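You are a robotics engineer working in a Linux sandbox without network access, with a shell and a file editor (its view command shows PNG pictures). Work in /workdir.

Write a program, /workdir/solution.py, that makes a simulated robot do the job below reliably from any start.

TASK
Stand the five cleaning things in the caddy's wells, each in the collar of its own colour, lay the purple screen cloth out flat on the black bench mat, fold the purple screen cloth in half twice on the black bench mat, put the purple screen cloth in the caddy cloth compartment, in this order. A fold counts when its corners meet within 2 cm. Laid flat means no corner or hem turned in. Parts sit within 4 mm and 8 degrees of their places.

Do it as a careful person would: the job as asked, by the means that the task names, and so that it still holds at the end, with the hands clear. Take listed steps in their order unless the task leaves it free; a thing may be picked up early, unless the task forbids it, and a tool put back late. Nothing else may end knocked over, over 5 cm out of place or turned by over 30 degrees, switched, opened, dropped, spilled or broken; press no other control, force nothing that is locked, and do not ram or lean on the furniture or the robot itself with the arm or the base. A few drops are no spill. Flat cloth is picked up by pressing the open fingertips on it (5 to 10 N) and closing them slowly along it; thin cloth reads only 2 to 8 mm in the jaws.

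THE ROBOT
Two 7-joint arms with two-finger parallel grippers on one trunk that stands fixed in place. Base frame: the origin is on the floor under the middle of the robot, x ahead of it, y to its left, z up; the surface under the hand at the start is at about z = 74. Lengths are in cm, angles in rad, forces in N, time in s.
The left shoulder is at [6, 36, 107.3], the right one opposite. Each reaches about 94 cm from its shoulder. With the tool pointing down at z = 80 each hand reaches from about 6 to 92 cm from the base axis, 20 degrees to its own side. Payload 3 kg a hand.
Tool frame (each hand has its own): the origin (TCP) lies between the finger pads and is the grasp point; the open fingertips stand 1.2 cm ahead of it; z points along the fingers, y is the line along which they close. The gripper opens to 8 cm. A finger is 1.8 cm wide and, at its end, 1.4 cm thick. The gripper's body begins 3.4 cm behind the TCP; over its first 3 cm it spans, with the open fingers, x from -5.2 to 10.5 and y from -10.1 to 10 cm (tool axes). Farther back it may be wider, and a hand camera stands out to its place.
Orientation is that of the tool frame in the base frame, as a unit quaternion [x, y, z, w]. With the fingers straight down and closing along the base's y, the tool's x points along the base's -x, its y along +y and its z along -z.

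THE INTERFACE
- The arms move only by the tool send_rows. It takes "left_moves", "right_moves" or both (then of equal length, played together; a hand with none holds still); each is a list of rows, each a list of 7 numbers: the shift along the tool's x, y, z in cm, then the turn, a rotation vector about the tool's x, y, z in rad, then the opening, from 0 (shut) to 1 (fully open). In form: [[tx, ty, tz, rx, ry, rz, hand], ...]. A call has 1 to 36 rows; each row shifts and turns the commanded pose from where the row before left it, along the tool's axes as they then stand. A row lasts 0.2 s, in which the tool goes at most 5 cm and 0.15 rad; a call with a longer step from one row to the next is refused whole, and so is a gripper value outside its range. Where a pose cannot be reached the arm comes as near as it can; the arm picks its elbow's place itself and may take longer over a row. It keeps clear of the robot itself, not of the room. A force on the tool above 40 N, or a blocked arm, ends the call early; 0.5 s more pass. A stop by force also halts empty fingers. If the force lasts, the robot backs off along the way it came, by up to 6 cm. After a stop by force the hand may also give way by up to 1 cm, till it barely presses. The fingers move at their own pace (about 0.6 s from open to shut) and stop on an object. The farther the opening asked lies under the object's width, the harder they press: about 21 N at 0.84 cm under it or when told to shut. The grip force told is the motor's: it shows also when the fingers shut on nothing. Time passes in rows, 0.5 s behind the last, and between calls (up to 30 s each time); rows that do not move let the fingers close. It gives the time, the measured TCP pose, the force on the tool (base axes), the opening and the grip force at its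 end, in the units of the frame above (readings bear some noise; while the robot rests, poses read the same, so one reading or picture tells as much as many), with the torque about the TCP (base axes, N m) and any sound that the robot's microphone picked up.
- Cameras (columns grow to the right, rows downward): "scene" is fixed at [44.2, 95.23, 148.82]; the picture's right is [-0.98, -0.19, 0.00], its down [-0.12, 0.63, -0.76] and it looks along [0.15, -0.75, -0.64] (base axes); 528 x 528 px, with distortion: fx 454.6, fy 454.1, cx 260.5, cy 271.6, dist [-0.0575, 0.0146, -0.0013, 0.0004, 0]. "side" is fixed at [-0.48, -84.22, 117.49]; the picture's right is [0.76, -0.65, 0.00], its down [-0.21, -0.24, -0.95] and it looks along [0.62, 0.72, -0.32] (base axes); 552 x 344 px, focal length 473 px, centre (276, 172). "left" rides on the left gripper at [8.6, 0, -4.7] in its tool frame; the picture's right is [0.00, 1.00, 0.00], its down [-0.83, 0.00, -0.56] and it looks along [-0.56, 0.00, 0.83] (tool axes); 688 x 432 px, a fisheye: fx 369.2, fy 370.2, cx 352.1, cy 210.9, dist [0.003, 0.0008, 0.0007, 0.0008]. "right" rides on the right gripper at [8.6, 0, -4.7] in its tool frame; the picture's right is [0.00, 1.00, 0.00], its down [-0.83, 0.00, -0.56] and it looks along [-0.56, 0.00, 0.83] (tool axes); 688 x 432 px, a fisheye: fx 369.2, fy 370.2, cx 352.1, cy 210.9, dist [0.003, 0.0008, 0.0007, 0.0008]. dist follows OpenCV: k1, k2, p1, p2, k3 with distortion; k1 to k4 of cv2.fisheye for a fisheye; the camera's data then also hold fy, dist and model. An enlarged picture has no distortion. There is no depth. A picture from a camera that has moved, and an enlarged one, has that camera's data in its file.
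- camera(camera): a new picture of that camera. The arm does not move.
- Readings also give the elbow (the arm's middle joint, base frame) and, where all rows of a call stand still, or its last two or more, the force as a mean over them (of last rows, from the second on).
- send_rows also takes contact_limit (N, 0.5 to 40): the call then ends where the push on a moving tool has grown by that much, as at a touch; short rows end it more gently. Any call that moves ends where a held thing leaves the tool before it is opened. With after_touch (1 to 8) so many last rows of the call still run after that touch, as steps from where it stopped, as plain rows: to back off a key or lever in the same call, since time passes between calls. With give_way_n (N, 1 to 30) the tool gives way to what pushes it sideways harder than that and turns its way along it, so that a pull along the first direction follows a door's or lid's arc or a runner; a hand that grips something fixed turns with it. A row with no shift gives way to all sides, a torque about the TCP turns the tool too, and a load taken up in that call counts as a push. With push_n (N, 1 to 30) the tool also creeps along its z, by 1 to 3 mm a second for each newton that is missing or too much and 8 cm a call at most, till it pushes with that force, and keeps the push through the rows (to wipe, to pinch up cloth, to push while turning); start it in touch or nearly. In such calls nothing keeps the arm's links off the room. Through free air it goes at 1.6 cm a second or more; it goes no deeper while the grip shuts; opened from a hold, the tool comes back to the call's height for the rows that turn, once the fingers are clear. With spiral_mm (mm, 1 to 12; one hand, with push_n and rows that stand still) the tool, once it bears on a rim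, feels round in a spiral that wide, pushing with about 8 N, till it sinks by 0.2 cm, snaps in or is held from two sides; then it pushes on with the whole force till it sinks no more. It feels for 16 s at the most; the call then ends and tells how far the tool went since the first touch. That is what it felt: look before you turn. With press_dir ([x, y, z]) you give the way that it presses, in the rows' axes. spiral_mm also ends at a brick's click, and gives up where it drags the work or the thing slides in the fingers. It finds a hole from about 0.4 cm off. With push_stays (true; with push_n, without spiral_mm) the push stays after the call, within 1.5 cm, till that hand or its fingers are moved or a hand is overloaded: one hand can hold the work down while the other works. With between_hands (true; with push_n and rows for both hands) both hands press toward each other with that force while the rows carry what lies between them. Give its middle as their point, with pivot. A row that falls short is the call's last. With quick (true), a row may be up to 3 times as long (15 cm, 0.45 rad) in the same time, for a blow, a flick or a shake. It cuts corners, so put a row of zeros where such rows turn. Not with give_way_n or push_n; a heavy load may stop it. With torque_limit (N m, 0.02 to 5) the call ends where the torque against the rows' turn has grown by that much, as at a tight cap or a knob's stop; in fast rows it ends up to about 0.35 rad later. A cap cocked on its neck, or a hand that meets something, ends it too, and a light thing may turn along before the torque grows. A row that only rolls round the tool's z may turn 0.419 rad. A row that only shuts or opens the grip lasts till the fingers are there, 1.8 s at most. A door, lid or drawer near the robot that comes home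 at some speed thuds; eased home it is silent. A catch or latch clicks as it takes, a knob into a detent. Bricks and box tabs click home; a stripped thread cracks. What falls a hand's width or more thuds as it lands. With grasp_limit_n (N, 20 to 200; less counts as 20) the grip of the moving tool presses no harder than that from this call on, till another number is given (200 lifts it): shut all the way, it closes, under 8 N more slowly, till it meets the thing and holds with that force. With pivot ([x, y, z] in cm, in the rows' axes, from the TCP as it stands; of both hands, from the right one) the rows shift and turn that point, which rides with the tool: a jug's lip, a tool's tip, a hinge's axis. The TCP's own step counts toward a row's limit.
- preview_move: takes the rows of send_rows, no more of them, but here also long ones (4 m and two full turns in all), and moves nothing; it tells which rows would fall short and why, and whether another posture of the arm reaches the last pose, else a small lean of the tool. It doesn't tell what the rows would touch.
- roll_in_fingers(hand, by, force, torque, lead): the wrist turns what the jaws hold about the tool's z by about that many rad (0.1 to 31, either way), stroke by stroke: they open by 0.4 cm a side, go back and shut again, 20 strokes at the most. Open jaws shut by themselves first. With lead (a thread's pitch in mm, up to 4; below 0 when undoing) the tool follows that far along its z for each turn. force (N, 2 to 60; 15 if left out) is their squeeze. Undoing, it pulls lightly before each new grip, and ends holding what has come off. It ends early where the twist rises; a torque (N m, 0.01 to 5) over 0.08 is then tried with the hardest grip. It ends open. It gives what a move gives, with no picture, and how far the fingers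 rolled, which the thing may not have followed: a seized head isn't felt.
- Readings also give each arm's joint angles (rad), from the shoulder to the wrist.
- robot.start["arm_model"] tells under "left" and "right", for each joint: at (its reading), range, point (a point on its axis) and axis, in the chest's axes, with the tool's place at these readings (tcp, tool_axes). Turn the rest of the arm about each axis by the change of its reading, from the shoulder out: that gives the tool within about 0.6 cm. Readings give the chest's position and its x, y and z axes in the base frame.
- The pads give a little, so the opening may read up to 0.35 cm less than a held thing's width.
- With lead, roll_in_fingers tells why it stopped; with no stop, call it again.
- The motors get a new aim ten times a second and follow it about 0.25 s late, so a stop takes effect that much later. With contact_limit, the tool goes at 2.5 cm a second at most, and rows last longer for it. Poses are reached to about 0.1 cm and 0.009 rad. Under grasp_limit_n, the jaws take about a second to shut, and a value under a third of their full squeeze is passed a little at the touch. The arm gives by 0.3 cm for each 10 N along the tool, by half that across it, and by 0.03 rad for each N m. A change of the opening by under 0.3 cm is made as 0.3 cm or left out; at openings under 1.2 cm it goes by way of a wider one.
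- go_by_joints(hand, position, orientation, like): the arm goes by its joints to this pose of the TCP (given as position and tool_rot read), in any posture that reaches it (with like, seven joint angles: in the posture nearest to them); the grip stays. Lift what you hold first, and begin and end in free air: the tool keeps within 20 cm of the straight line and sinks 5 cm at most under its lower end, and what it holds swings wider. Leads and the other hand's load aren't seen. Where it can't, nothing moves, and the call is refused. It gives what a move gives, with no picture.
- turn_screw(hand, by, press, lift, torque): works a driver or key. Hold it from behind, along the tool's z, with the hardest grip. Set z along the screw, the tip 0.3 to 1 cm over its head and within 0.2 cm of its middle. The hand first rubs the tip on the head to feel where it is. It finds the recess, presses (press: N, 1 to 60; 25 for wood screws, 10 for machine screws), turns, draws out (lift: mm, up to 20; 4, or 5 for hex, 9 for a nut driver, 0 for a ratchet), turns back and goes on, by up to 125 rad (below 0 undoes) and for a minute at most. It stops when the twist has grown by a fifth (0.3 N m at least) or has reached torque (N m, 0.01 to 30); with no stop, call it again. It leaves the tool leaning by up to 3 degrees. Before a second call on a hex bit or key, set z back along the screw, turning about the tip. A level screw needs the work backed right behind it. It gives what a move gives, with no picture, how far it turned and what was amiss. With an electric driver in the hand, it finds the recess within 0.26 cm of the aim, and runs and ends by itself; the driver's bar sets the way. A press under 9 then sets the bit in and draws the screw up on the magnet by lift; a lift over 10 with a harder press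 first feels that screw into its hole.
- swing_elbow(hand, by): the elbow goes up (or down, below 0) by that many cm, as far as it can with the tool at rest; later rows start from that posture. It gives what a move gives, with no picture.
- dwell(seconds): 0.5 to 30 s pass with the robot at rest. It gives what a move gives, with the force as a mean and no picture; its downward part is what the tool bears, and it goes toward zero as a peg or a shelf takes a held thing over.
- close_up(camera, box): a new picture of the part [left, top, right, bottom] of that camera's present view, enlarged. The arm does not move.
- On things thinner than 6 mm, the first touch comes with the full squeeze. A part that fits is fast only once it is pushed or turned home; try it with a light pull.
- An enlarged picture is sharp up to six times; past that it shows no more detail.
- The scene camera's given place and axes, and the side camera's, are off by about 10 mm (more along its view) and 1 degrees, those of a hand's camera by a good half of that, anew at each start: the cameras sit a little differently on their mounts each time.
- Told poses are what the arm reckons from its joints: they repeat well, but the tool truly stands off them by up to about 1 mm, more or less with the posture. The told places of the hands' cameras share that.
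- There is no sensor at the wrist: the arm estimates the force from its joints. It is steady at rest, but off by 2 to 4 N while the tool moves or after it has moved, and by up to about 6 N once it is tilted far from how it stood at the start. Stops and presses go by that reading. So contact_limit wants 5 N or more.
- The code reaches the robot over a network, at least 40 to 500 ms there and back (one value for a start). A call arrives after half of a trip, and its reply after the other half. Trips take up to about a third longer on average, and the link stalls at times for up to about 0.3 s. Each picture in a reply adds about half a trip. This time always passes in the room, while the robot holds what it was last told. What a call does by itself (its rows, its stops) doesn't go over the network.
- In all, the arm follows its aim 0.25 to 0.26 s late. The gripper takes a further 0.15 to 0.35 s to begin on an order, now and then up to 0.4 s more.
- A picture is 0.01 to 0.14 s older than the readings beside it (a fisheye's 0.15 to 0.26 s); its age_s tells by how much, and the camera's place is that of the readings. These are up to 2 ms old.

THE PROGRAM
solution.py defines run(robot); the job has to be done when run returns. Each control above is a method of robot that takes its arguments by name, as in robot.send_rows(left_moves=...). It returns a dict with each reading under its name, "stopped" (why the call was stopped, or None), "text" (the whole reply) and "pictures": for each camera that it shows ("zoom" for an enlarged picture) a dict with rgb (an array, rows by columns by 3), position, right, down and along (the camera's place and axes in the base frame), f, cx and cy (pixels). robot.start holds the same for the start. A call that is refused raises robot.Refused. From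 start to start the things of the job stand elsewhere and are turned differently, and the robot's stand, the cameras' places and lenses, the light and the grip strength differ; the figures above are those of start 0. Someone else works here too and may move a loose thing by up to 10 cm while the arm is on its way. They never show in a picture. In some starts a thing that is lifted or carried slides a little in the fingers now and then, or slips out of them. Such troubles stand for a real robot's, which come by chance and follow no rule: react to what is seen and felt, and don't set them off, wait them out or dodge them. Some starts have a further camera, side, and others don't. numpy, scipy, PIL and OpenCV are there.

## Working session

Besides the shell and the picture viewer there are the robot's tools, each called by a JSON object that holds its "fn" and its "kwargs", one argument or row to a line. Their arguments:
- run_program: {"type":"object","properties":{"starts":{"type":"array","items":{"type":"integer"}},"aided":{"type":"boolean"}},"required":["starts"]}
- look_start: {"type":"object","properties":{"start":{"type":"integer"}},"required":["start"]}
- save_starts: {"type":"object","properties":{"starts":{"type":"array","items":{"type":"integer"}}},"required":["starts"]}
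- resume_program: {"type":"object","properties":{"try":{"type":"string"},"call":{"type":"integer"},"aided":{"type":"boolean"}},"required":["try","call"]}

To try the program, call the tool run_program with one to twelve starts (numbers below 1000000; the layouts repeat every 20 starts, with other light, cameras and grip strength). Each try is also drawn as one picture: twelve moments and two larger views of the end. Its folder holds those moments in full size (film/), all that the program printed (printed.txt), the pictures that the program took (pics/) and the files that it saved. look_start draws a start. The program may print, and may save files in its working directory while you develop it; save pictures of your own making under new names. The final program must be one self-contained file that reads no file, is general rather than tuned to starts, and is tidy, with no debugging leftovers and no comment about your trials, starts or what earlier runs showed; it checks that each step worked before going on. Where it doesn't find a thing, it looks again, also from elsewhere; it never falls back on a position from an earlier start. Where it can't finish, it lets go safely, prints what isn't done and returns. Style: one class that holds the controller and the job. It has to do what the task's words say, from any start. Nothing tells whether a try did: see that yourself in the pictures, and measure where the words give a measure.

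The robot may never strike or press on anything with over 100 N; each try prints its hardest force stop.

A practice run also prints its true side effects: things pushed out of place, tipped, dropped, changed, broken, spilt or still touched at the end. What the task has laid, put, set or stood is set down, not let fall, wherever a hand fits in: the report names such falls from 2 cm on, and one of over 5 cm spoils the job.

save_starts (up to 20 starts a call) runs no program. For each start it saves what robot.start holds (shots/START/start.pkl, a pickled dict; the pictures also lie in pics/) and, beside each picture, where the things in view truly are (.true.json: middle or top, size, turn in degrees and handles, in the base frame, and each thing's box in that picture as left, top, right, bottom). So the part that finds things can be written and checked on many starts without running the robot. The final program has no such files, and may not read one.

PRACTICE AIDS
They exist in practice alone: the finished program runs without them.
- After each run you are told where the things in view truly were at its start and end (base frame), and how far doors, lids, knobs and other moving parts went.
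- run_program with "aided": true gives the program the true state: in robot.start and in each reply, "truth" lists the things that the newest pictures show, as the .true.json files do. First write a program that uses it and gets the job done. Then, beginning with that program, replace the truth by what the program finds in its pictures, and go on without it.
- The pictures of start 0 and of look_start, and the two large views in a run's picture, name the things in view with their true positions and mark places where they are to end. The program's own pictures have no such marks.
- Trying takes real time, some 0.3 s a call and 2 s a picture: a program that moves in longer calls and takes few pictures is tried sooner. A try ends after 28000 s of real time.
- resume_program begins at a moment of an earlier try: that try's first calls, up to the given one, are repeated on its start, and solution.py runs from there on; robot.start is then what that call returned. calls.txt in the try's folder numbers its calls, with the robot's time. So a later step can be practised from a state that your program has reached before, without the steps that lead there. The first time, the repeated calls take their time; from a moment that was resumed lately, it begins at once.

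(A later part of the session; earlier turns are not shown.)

View /workdir/v/a.png

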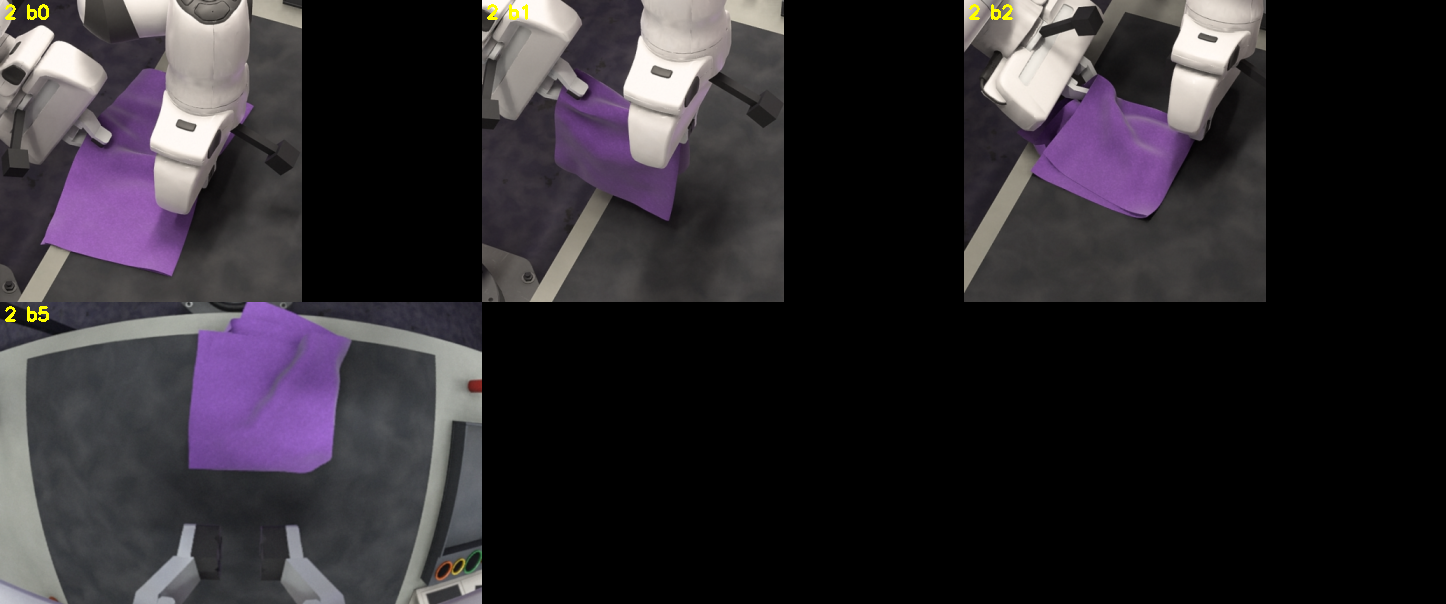

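```bash
cd /workdir && ls && wc -l src/*.py harness.py
```

```text
__pycache__
_job.py
base.py
dev.py
exp1.py
exp2.py
exp3.py
exp4.py
exp_spread.py
harness.py
lg.sh
pics
runs
shots
solution.py
src
start0
sv.py
t1.py
tools.py
tv.py
v
   71 src/00_head.py
   40 src/10_geom.py
  112 src/20_motion.py
  173 src/30_camera.py
  173 src/40_things.py
  258 src/50_stock.py
   51 src/60_clothsee.py
  168 src/70_cloth.py
  162 harness.py
 1208 total
```

```bash
cd /workdir && cat src/00_head.py src/10_geom.py src/20_motion.py src/30_camera.py
```

```text
"""Stock the screen-care caddy: five things into their wells, then spread, fold and stow the cloth."""
from types import SimpleNamespace

import cv2
import numpy as np
from scipy import ndimage
from scipy.optimize import least_squares
from scipy.spatial.transform import Rotation

HANDS = ("left", "right")
SIDE = {"left": 1.0, "right": -1.0}
UP = np.array([0.0, 0.0, 1.0])
BENCH = 74.0                      # height of the bench top
TIP = 1.2                         # fingertips ahead of the TCP
MAT = np.array([45.5, 58.0])      # depth and width of the bench mat
WALL = 31.5                       # from the mat's middle to the wall behind the bench
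EDGES = ((0, -1), (0, 1), (1, -1), (1, 1))

COLLAR_TOP = 77.1
WELL_FLOOR = 74.5
WELL_ROW = 9.85                   # from the caddy's middle to its row of wells
CADDY = np.array([25.6, 20.0])

# The five things, in the order in which the hand still fits in between them. hue and spread are
# in degrees; shape lists (height, radius) from the foot up and is coloured up to `painted`; grip
# is the height at which the thing is held and width its width there; well is the place of its
# well along the row and collar the radius of its collar.
THINGS = {
    "green polish jar": SimpleNamespace(
        hue=142, spread=45, pale=0.2, shape=[(0, 1.88), (4.3, 1.88), (5.8, 1.9)],
        heel=0.2, label=(1.6, 3.9), painted=4.4, grip=5.0, width=3.8, well=-0.17, collar=2.06),
    "yellow swab tube": SimpleNamespace(
        hue=43, spread=11, pale=0.42, shape=[(0, 1.13), (6.9, 1.13), (8.0, 1.15)],
        heel=0.17, label=(3.5, 5.7), painted=6.8, grip=7.6, width=2.3, well=-4.23, collar=1.36),
    "red screen brush": SimpleNamespace(
        hue=1, spread=10, pale=0.42, shape=[(0, 0.92), (5.3, 0.92), (5.6, 0.82), (6.6, 0.82), (8.0, 1.05), (9.0, 0.5)],
        heel=0.17, label=(0, 0), painted=5.68, grip=7.7, width=2.1, well=3.61, collar=1.16),
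    "orange dust blower": SimpleNamespace(
        hue=19, spread=8, pale=0.45,
        shape=[(0, 1.32), (3.5, 1.32), (4.6, 1.69), (6.2, 1.69), (7.7, 0.6), (7.75, 0.48), (10.4, 0.22)],
        heel=0.17, label=(0, 0), painted=7.7, grip=9.2, width=0.9, well=-7.76, collar=1.6),
    "blue screen spray": SimpleNamespace(
        hue=221, spread=11, pale=0.45,
        shape=[(0, 1.58), (7.5, 1.58), (8.5, 0.97), (9.7, 0.95), (9.75, 0.63), (11.0, 0.63)],
        heel=0.17, label=(3.2, 5.5), painted=8.47, grip=9.8, width=1.9, well=7.39, collar=1.8),
}
CLOTH = 30.0                      # side of the square cloth
CELL = 0.2                        # of the maps of the cloth
PURPLE = SimpleNamespace(hue=279, spread=28, pale=0.2)

Unfinished = RuntimeError           # raised where a step cannot be completed


class Job:
    """The arm controller, the vision and the steps of the job."""

    def __init__(self, robot):
        self.robot = robot
        self.state = dict(robot.start)
        self.shoulder = {h: np.add(self.state["chest position"], self.state["arm_model"][h]["point"][0]) for h in HANDS}
        self.opening = {h: min(1.0, self.state[h + "_grip_width"] / 8) for h in HANDS}
        self.mount = {h: np.zeros(6) for h in HANDS}
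        self.balance = {h: np.ones(3) for h in HANDS}
        self.mat = None
        self.caddy = None
        self.seen = {}
        self.last_place = {}
        self.stocked = []
        self.cloth_place = None
        self.heap = np.zeros((0, 3))

    # ------------------------------------------------------------------ geometry

    @staticmethod
    def unit(v):
        v = np.asarray(v, float)
        return v / np.maximum(np.linalg.norm(v, axis=-1, keepdims=True), 1e-9)

    @staticmethod
    def heading(degrees):
        return np.array([np.cos(np.radians(degrees)), np.sin(np.radians(degrees))])

    @staticmethod
    def bearing(v):
        return float(np.degrees(np.arctan2(v[1], v[0])))

    @staticmethod
    def wrap(degrees, period=360.0):
        return (degrees + period / 2) % period - period / 2

    @staticmethod
    def tool(yaw=0.0, pitch=0.0, roll=0.0):
        """Tool axes for a stance. At zero the fingers point down and close along y, with the camera
        on the robot's side; pitch leans the fingers away from the camera, roll leans them along y."""
        turn = Rotation.from_euler("ZYX", [yaw, -pitch, roll], degrees=True).as_matrix()
        return turn @ np.diag([-1.0, 1.0, -1.0])

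    @classmethod
    def placed(cls, frame, x, y):
        """Base coordinates of a point given in a level frame (x, y, turn in degrees)."""
        along = cls.heading(frame[2])
        return np.asarray(frame[:2]) + np.multiply.outer(x, along) + np.multiply.outer(y, [-along[1], along[0]])

    def on_mat(self, x, y):
        return self.placed(self.mat, x, y)

    @staticmethod
    def at_height(points, height):
        points = np.asarray(points, float)[..., :2]
        return np.concatenate([points, np.full_like(points[..., :1], height)], -1)

    # ------------------------------------------------------------------ arms

    def call(self, name, **arguments):
        reply = getattr(self.robot, name)(**arguments)
        self.state.update(reply)
        return reply

    def position(self, hand):
        return np.array(self.state[hand + "_position"], float)

    def orientation(self, hand):
        return Rotation.from_quat(self.state[hand + "_tool_rot"]).as_matrix()

    def width(self, hand):
        return float(self.state[hand + "_grip_width"])

    def force(self, hand):
        return np.array(self.state[hand + "_wrist_force"], float)

    def azimuth(self, hand, position):
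        return self.bearing(np.asarray(position)[:2] - self.shoulder[hand][:2])

    def stance(self, hand):
        """The tool's (yaw, pitch, roll), with the yaw counted as far as the wrist is wound."""
        axes = self.orientation(hand) @ np.diag([-1.0, 1.0, -1.0])
        yaw, pitch, roll = Rotation.from_matrix(axes).as_euler("ZYX", degrees=True)
        wound = self.azimuth(hand, self.position(hand)) + SIDE[hand] * np.degrees(self.state[hand + "_joint angles"][6])
        return np.array([wound + self.wrap(yaw - wound), -pitch, roll])

    def reaches(self, hand, position, stance, margin=0.0):
        """Whether the arm is long enough for this pose and its wrist turns that far."""
        along = self.tool(*stance)[:, 2]
        flange = np.asarray(position) - 20.7 * along - self.shoulder[hand]
        ahead = flange @ along
        stretch = np.hypot(ahead, np.linalg.norm(flange - ahead * along) - 8.8)
        wound = SIDE[hand] * (stance[0] - self.azimuth(hand, position))
        return 26 < stretch < 70.6 - margin and -195 < wound < 105

    def rows(self, step, turn, paths):
        """Rows for waypoints (position, stance, opening); None or a missing item keeps the former value."""
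        now = {h: (self.position(h), self.stance(h), self.opening[h]) for h in paths}
        rows = {h: [] for h in paths}
        for k in range(max(len(path) for path in paths.values())):
            goal, count = {}, 1
            for h, path in paths.items():
                position, stance, opening = (*path[min(k, len(path) - 1)], None, None)[:3]
                goal[h] = (now[h][0] if position is None else np.array(position, float),
                           now[h][1] if stance is None else np.array([*stance, 0.0, 0.0][:3]),
                           now[h][2] if opening is None else float(np.clip(opening, 0, 1)))
                swing = np.abs(goal[h][1] - now[h][1])
                needed = max(np.linalg.norm(goal[h][0] - now[h][0]) / step, np.hypot(swing[1], swing[0] + swing[2]) / turn)
                count = max(count, int(np.ceil(needed - 1e-6)))
            for h in paths:
                axes = [self.tool(*stance) for stance in np.linspace(now[h][1], goal[h][1], count + 1)]
                for before, after in zip(axes, axes[1:]):
                    shift = before.T @ (goal[h][0] - now[h][0]) / count
                    spin = Rotation.from_matrix(before.T @ after).as_rotvec()
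                    rows[h].append([*shift.tolist(), *spin.tolist(), goal[h][2]])
            now = goal
        return rows

    def move(self, step=4.0, turn=8.0, rest=0, options=None, **paths):
        """Lead one or both hands through waypoints; returns why the arm stopped early, or None."""
        rows = self.rows(step, turn, paths)
        return self.send({h: r + [[0.0] * 6 + r[-1][6:]] * rest for h, r in rows.items()}, **(options or {}))

    def send(self, rows, **options):
        for first in range(0, len(next(iter(rows.values()))), 36):
            part = {h + "_moves": r[first:first + 36] for h, r in rows.items()}
            stopped = self.call("send_rows", **part, **options)["stopped"]
            for h in rows:
                self.opening[h] = part[h + "_moves"][-1][6]
            if stopped:
                return stopped
        return None

    def go(self, hand, position, stance=None, opening=None, **how):
        return self.move(**{hand: [(position, stance, opening)]}, **how)

    def settle(self, hand, position, stance):
        """Close the last millimetres to a pose."""
        for _ in range(3):
            off = Rotation.from_matrix(self.orientation(hand).T @ self.tool(*stance)).magnitude()
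            if np.linalg.norm(self.position(hand) - position) < 0.07 and off < 0.012:
                return
            self.go(hand, position, stance, step=1.0)

    def travel(self, hand, position, stance, opening=None, level=92.0):
        """Go to a pose by a way that stays above everything on the bench."""
        here = self.position(hand)
        level = max(min(here[2], position[2]), min(level, max(here[2], position[2])), 89.0)
        path = [(self.at_height(here, level),)] if here[2] < level - 0.5 else []
        path += [(self.at_height(position, max(level, position[2])), stance, opening)]
        path += [(position,)] if position[2] < level - 1e-6 else []
        return self.move(rest=1, **{hand: path})

    def twisted(self, hand):
        """How far the arm has drifted from holding its elbow straight up."""
        return abs(self.state[hand + "_joint angles"][2])

    def park(self, hand):
        """Take an empty hand up and aside, and set its elbow straight."""
        place = np.array([max(self.mat[0] - 22, 42), SIDE[hand] * 40, 104.0])
        if np.linalg.norm(self.position(hand) - place) > 2:
            self.travel(hand, place, (0, 0), 1.0)
        if self.twisted(hand) > 0.35:
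            try:
                self.call("go_by_joints", hand=hand, position=place.tolist(), orientation=[0.0, 1.0, 0.0, 0.0],
                          like=[0.0, -0.35, 0.0, 2.5, 0.0, 1.0, 0.0])
            except self.robot.Refused:
                print(f"the {hand} arm keeps its posture")

    # ------------------------------------------------------------------ cameras

    def view(self, camera, picture):
        axes = Rotation.from_matrix(np.array([picture["right"], picture["down"], picture["along"]]).T).as_matrix()
        return SimpleNamespace(
            camera=camera, rgb=np.asarray(picture["rgb"]), origin=np.array(picture["position"], float), axes=axes,
            focal=np.array([picture["f"], picture.get("fy", picture["f"])], float),
            centre=np.array([picture["cx"], picture["cy"]], float),
            gap=self.state.get(camera + "_grip_width"), model=picture.get("model"), dist=np.array(picture.get("dist", [0.0] * 5), float))

    def look(self, camera):
        return self.view(camera, self.call("camera", camera=camera)["pictures"][camera])

    def camera_pose(self, view, mount=None):
        """Place and axes of a view's camera, with the error of its mount taken out."""
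        mount = self.mount.get(view.camera, np.zeros(6)) if mount is None else mount
        return view.origin + view.axes @ mount[:3], view.axes @ Rotation.from_rotvec(mount[3:]).as_matrix()

    def project(self, view, points, mount=None):
        origin, axes = self.camera_pose(view, mount)
        local = (np.asarray(points, float) - origin) @ axes
        off_axis = np.maximum(np.hypot(local[..., 0], local[..., 1]), 1e-9)
        if view.model == "fisheye":
            angle = np.arctan2(off_axis, local[..., 2])
            radius = angle * np.polyval([*view.dist[3::-1], 1.0], angle ** 2)
        else:
            radius = np.minimum(off_axis / np.maximum(local[..., 2], 1e-3), 3.0)
            radius = radius * np.polyval([view.dist[1], view.dist[0], 1.0], radius ** 2)
        return local[..., :2] * (radius / off_axis)[..., None] * view.focal + view.centre

    def rays(self, view, pixels):
        flat = (np.asarray(pixels, float) - view.centre) / view.focal
        radius = np.maximum(np.linalg.norm(flat, axis=-1), 1e-9)
        terms = view.dist[3::-1] if view.model == "fisheye" else view.dist[1::-1]
        true = radius
        for _ in range(5):
            true = radius / np.polyval([*terms, 1.0], true ** 2)
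        angle = true if view.model == "fisheye" else np.arctan(true)
        local = np.concatenate([flat * (np.sin(angle) / radius)[..., None], np.cos(angle)[..., None]], -1)
        return local @ self.camera_pose(view)[1].T

    def on_level(self, view, pixels, height=BENCH):
        """Where the pixels' rays meet a level plane."""
        origin, rays = self.camera_pose(view)[0], self.rays(view, pixels)
        return origin + rays * ((height - origin[2]) / np.minimum(rays[..., 2:], -1e-3))

    @staticmethod
    def in_picture(view, pixels, margin=2):
        size = np.array(view.rgb.shape[1::-1])
        return np.all((pixels >= margin) & (pixels <= size - 1 - margin), axis=-1)

    @staticmethod
    def sample(image, pixels):
        pixels = np.asarray(pixels, float)
        return ndimage.map_coordinates(image, [pixels[..., 1], pixels[..., 0]], order=1, mode="nearest")

    def clear_of_fingers(self, view, pixels):
        """Pixels that lie in the picture and outside the part of it that the fingers may fill."""
        across, down = np.moveaxis((pixels - view.centre) / view.focal, -1, 0)
        beyond = np.abs(across) - np.arctan(view.gap / 20) + 0.1
        fingers = (down > 0.34 - 0.0175 * view.gap) & (beyond > 0) & (beyond < 0.55)
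        return self.in_picture(view, pixels) & ~fingers

    def from_above(self, view, image, low, high, cell, height=BENCH):
        """The image as a map of a level plane (rows along x, columns along y) and the part of it seen."""
        x, y = np.meshgrid(np.arange(low[0], high[0], cell), np.arange(low[1], high[1], cell), indexing="ij")
        pixels = self.project(view, np.stack([x, y, np.full_like(x, height)], -1)).astype(np.float32)
        return cv2.remap(image, pixels, None, cv2.INTER_LINEAR), self.clear_of_fingers(view, pixels)

    @staticmethod
    def grey(view):
        return view.rgb.astype(np.float32).mean(axis=2)

    # ------------------------------------------------------------------ the mat and the cameras' mounts

    def find_mat(self, views):
        """Middle and turn of the dark rectangle with a light border; also how well it matches."""
        low, high, cell = np.array([15.0, -70.0]), np.array([115.0, 70.0]), 0.5
        total = count = 0.0
        for view in views:
            level, seen = self.from_above(view, np.log(self.grey(view) + 10), low, high, cell)
            total, count = total + level * seen, count + seen
        seen = (count > 0).astype(np.float32)
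        level = (total / np.maximum(count, 1)).astype(np.float32)
        best = (-np.inf, None)
        span = np.arange(-76, 77) * cell
        for turn in range(-12, 13, 3):
            along = self.heading(turn)
            local = [np.add.outer(span * along[0], span * along[1]), np.add.outer(-span * along[1], span * along[0])]
            score = 0.0
            for axis, sign in EDGES:
                beyond = sign * local[axis] - MAT[axis] / 2
                beside = np.abs(local[1 - axis]) < MAT[1 - axis] / 2
                means, shares = [], []
                for middle in (1.2, -1.2):
                    band = ((np.abs(beyond - middle) < 1.1) & beside).astype(np.float32)
                    share, light = (cv2.filter2D(m, -1, band / band.sum(), borderType=cv2.BORDER_CONSTANT)
                                    for m in (seen, level))
                    means.append(light / np.maximum(share, 1e-3))
                    shares.append(np.clip(3 * share, 0, 1))
                score = score + np.minimum(*shares) * (np.tanh(1.5 * (means[0] - means[1])) - 0.25)
            cell_index = np.unravel_index(score.argmax(), score.shape)
            if score[cell_index] > best[0]:
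                best = (score[cell_index], np.array([*(low + np.array(cell_index) * cell), turn]))
        return best[1], best[0]

    def mat_edges(self, view, reach):
        """Pixels on the mat's outline, found within reach (cm) of where it is expected, and their edges."""
        grey = cv2.GaussianBlur(self.grey(view), (0, 0), 0.8)
        found, edges = [], []
        for edge, (axis, sign) in enumerate(EDGES):
            local = np.zeros((2, 50, 41))
            local[axis] = sign * (MAT[axis] / 2 + np.linspace(-reach, reach, 41))
            local[1 - axis] = np.linspace(-1, 1, 50)[:, None] * (MAT[1 - axis] / 2 - 2)
            pixels = self.project(view, np.dstack([self.on_mat(*local), np.full((50, 41), BENCH)]))
            for line, profile in zip(pixels, self.sample(grey, pixels)):
                dark, light = profile[:5].mean(), profile[-5:].mean()
                rising = np.flatnonzero(np.diff((profile > (dark + light) / 2).astype(int)))
                if len(rising) == 1 and light > 1.5 * dark and self.clear_of_fingers(view, line).all():
                    k = rising[0]
                    share = ((dark + light) / 2 - profile[k]) / (profile[k + 1] - profile[k])
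                    found.append(line[k] + share * (line[k + 1] - line[k]))
                    edges.append(edge)
        return np.reshape(found, (-1, 2)), np.array(edges, int)

    def fit_mounts(self, views):
        """Fit the mat's place and both cameras' mounts to the mat's outline in all views."""
        prior = np.array([0.5, 0.5, 0.5, 0.012, 0.012, 0.012] * 2)

        def misfit(values):
            self.mat = values[:3]
            self.mount = {"left": values[4:10], "right": values[10:16]}
            along = self.heading(self.mat[2])
            normals = np.array([-along, along, [along[1], -along[0]], [-along[1], along[0]]])
            parts = [values[4:] / prior * 0.3]
            for view, (pixels, edges) in zip(views, outlines):
                points = self.on_level(view, pixels)
                beyond = np.sum((points[:, :2] - self.mat[:2]) * normals[edges], 1) - MAT[edges // 2] / 2 - values[3]
                parts.append(beyond * 300 / np.linalg.norm(points - view.origin, axis=1))
            return np.concatenate(parts)

        values = np.concatenate([self.mat, [0.0], self.mount["left"], self.mount["right"]])
        for reach in (2.5, 1.2, 0.8):
            outlines = [self.mat_edges(view, reach) for view in views]
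            values = least_squares(misfit, values, loss="soft_l1", x_scale=np.r_[1, 1, 1, 1, prior]).x
        errors = misfit(values)[12:]
        return float(np.median(np.abs(errors))) if len(errors) > 100 else np.inf

    def survey(self):
        """Find the mat, then calibrate both hand cameras on its outline from several poses."""
        for x, y, z, pitch in ((52, 20, 108, -15), (46, 22, 118, -8), (58, 26, 116, -15)):
            self.move(rest=1, **{h: [([x, SIDE[h] * y, z], (0, pitch), 1.0)] for h in HANDS})
            views = [self.look(h) for h in HANDS]
            self.mat, match = self.find_mat(views)
            if match > 1.0 and self.fit_mounts(views) < 0.6:
                break
        else:
            raise Unfinished("the bench mat was not found")
        for x, y, z, yaw, pitch in ((-14, 22, 95, 45, -20), (-12, 20, 93, -50, -25), (-14, 23, 92, 0, -45),
                                    (-8, 22, 97, -10, 10)):
            self.move(rest=1, **{h: [([*self.on_mat(x, SIDE[h] * y), z], (SIDE[h] * yaw, pitch))]
                                 for h in HANDS})
            views += [self.look(h) for h in HANDS]
        if self.fit_mounts(views) > 0.6:
            raise Unfinished("the hand cameras could not be calibrated")
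        grid = self.at_height(self.on_mat(*np.meshgrid(np.linspace(-20, 20, 30), np.linspace(-26, 26, 30))), BENCH)
        for view in views[:2]:
            pixels = self.project(view, grid)
            columns, rows = pixels[self.clear_of_fingers(view, pixels)].astype(int).T
            neutral = np.median(view.rgb[rows, columns], axis=0)
            self.balance[view.camera] = neutral.mean() / neutral
        return views
```

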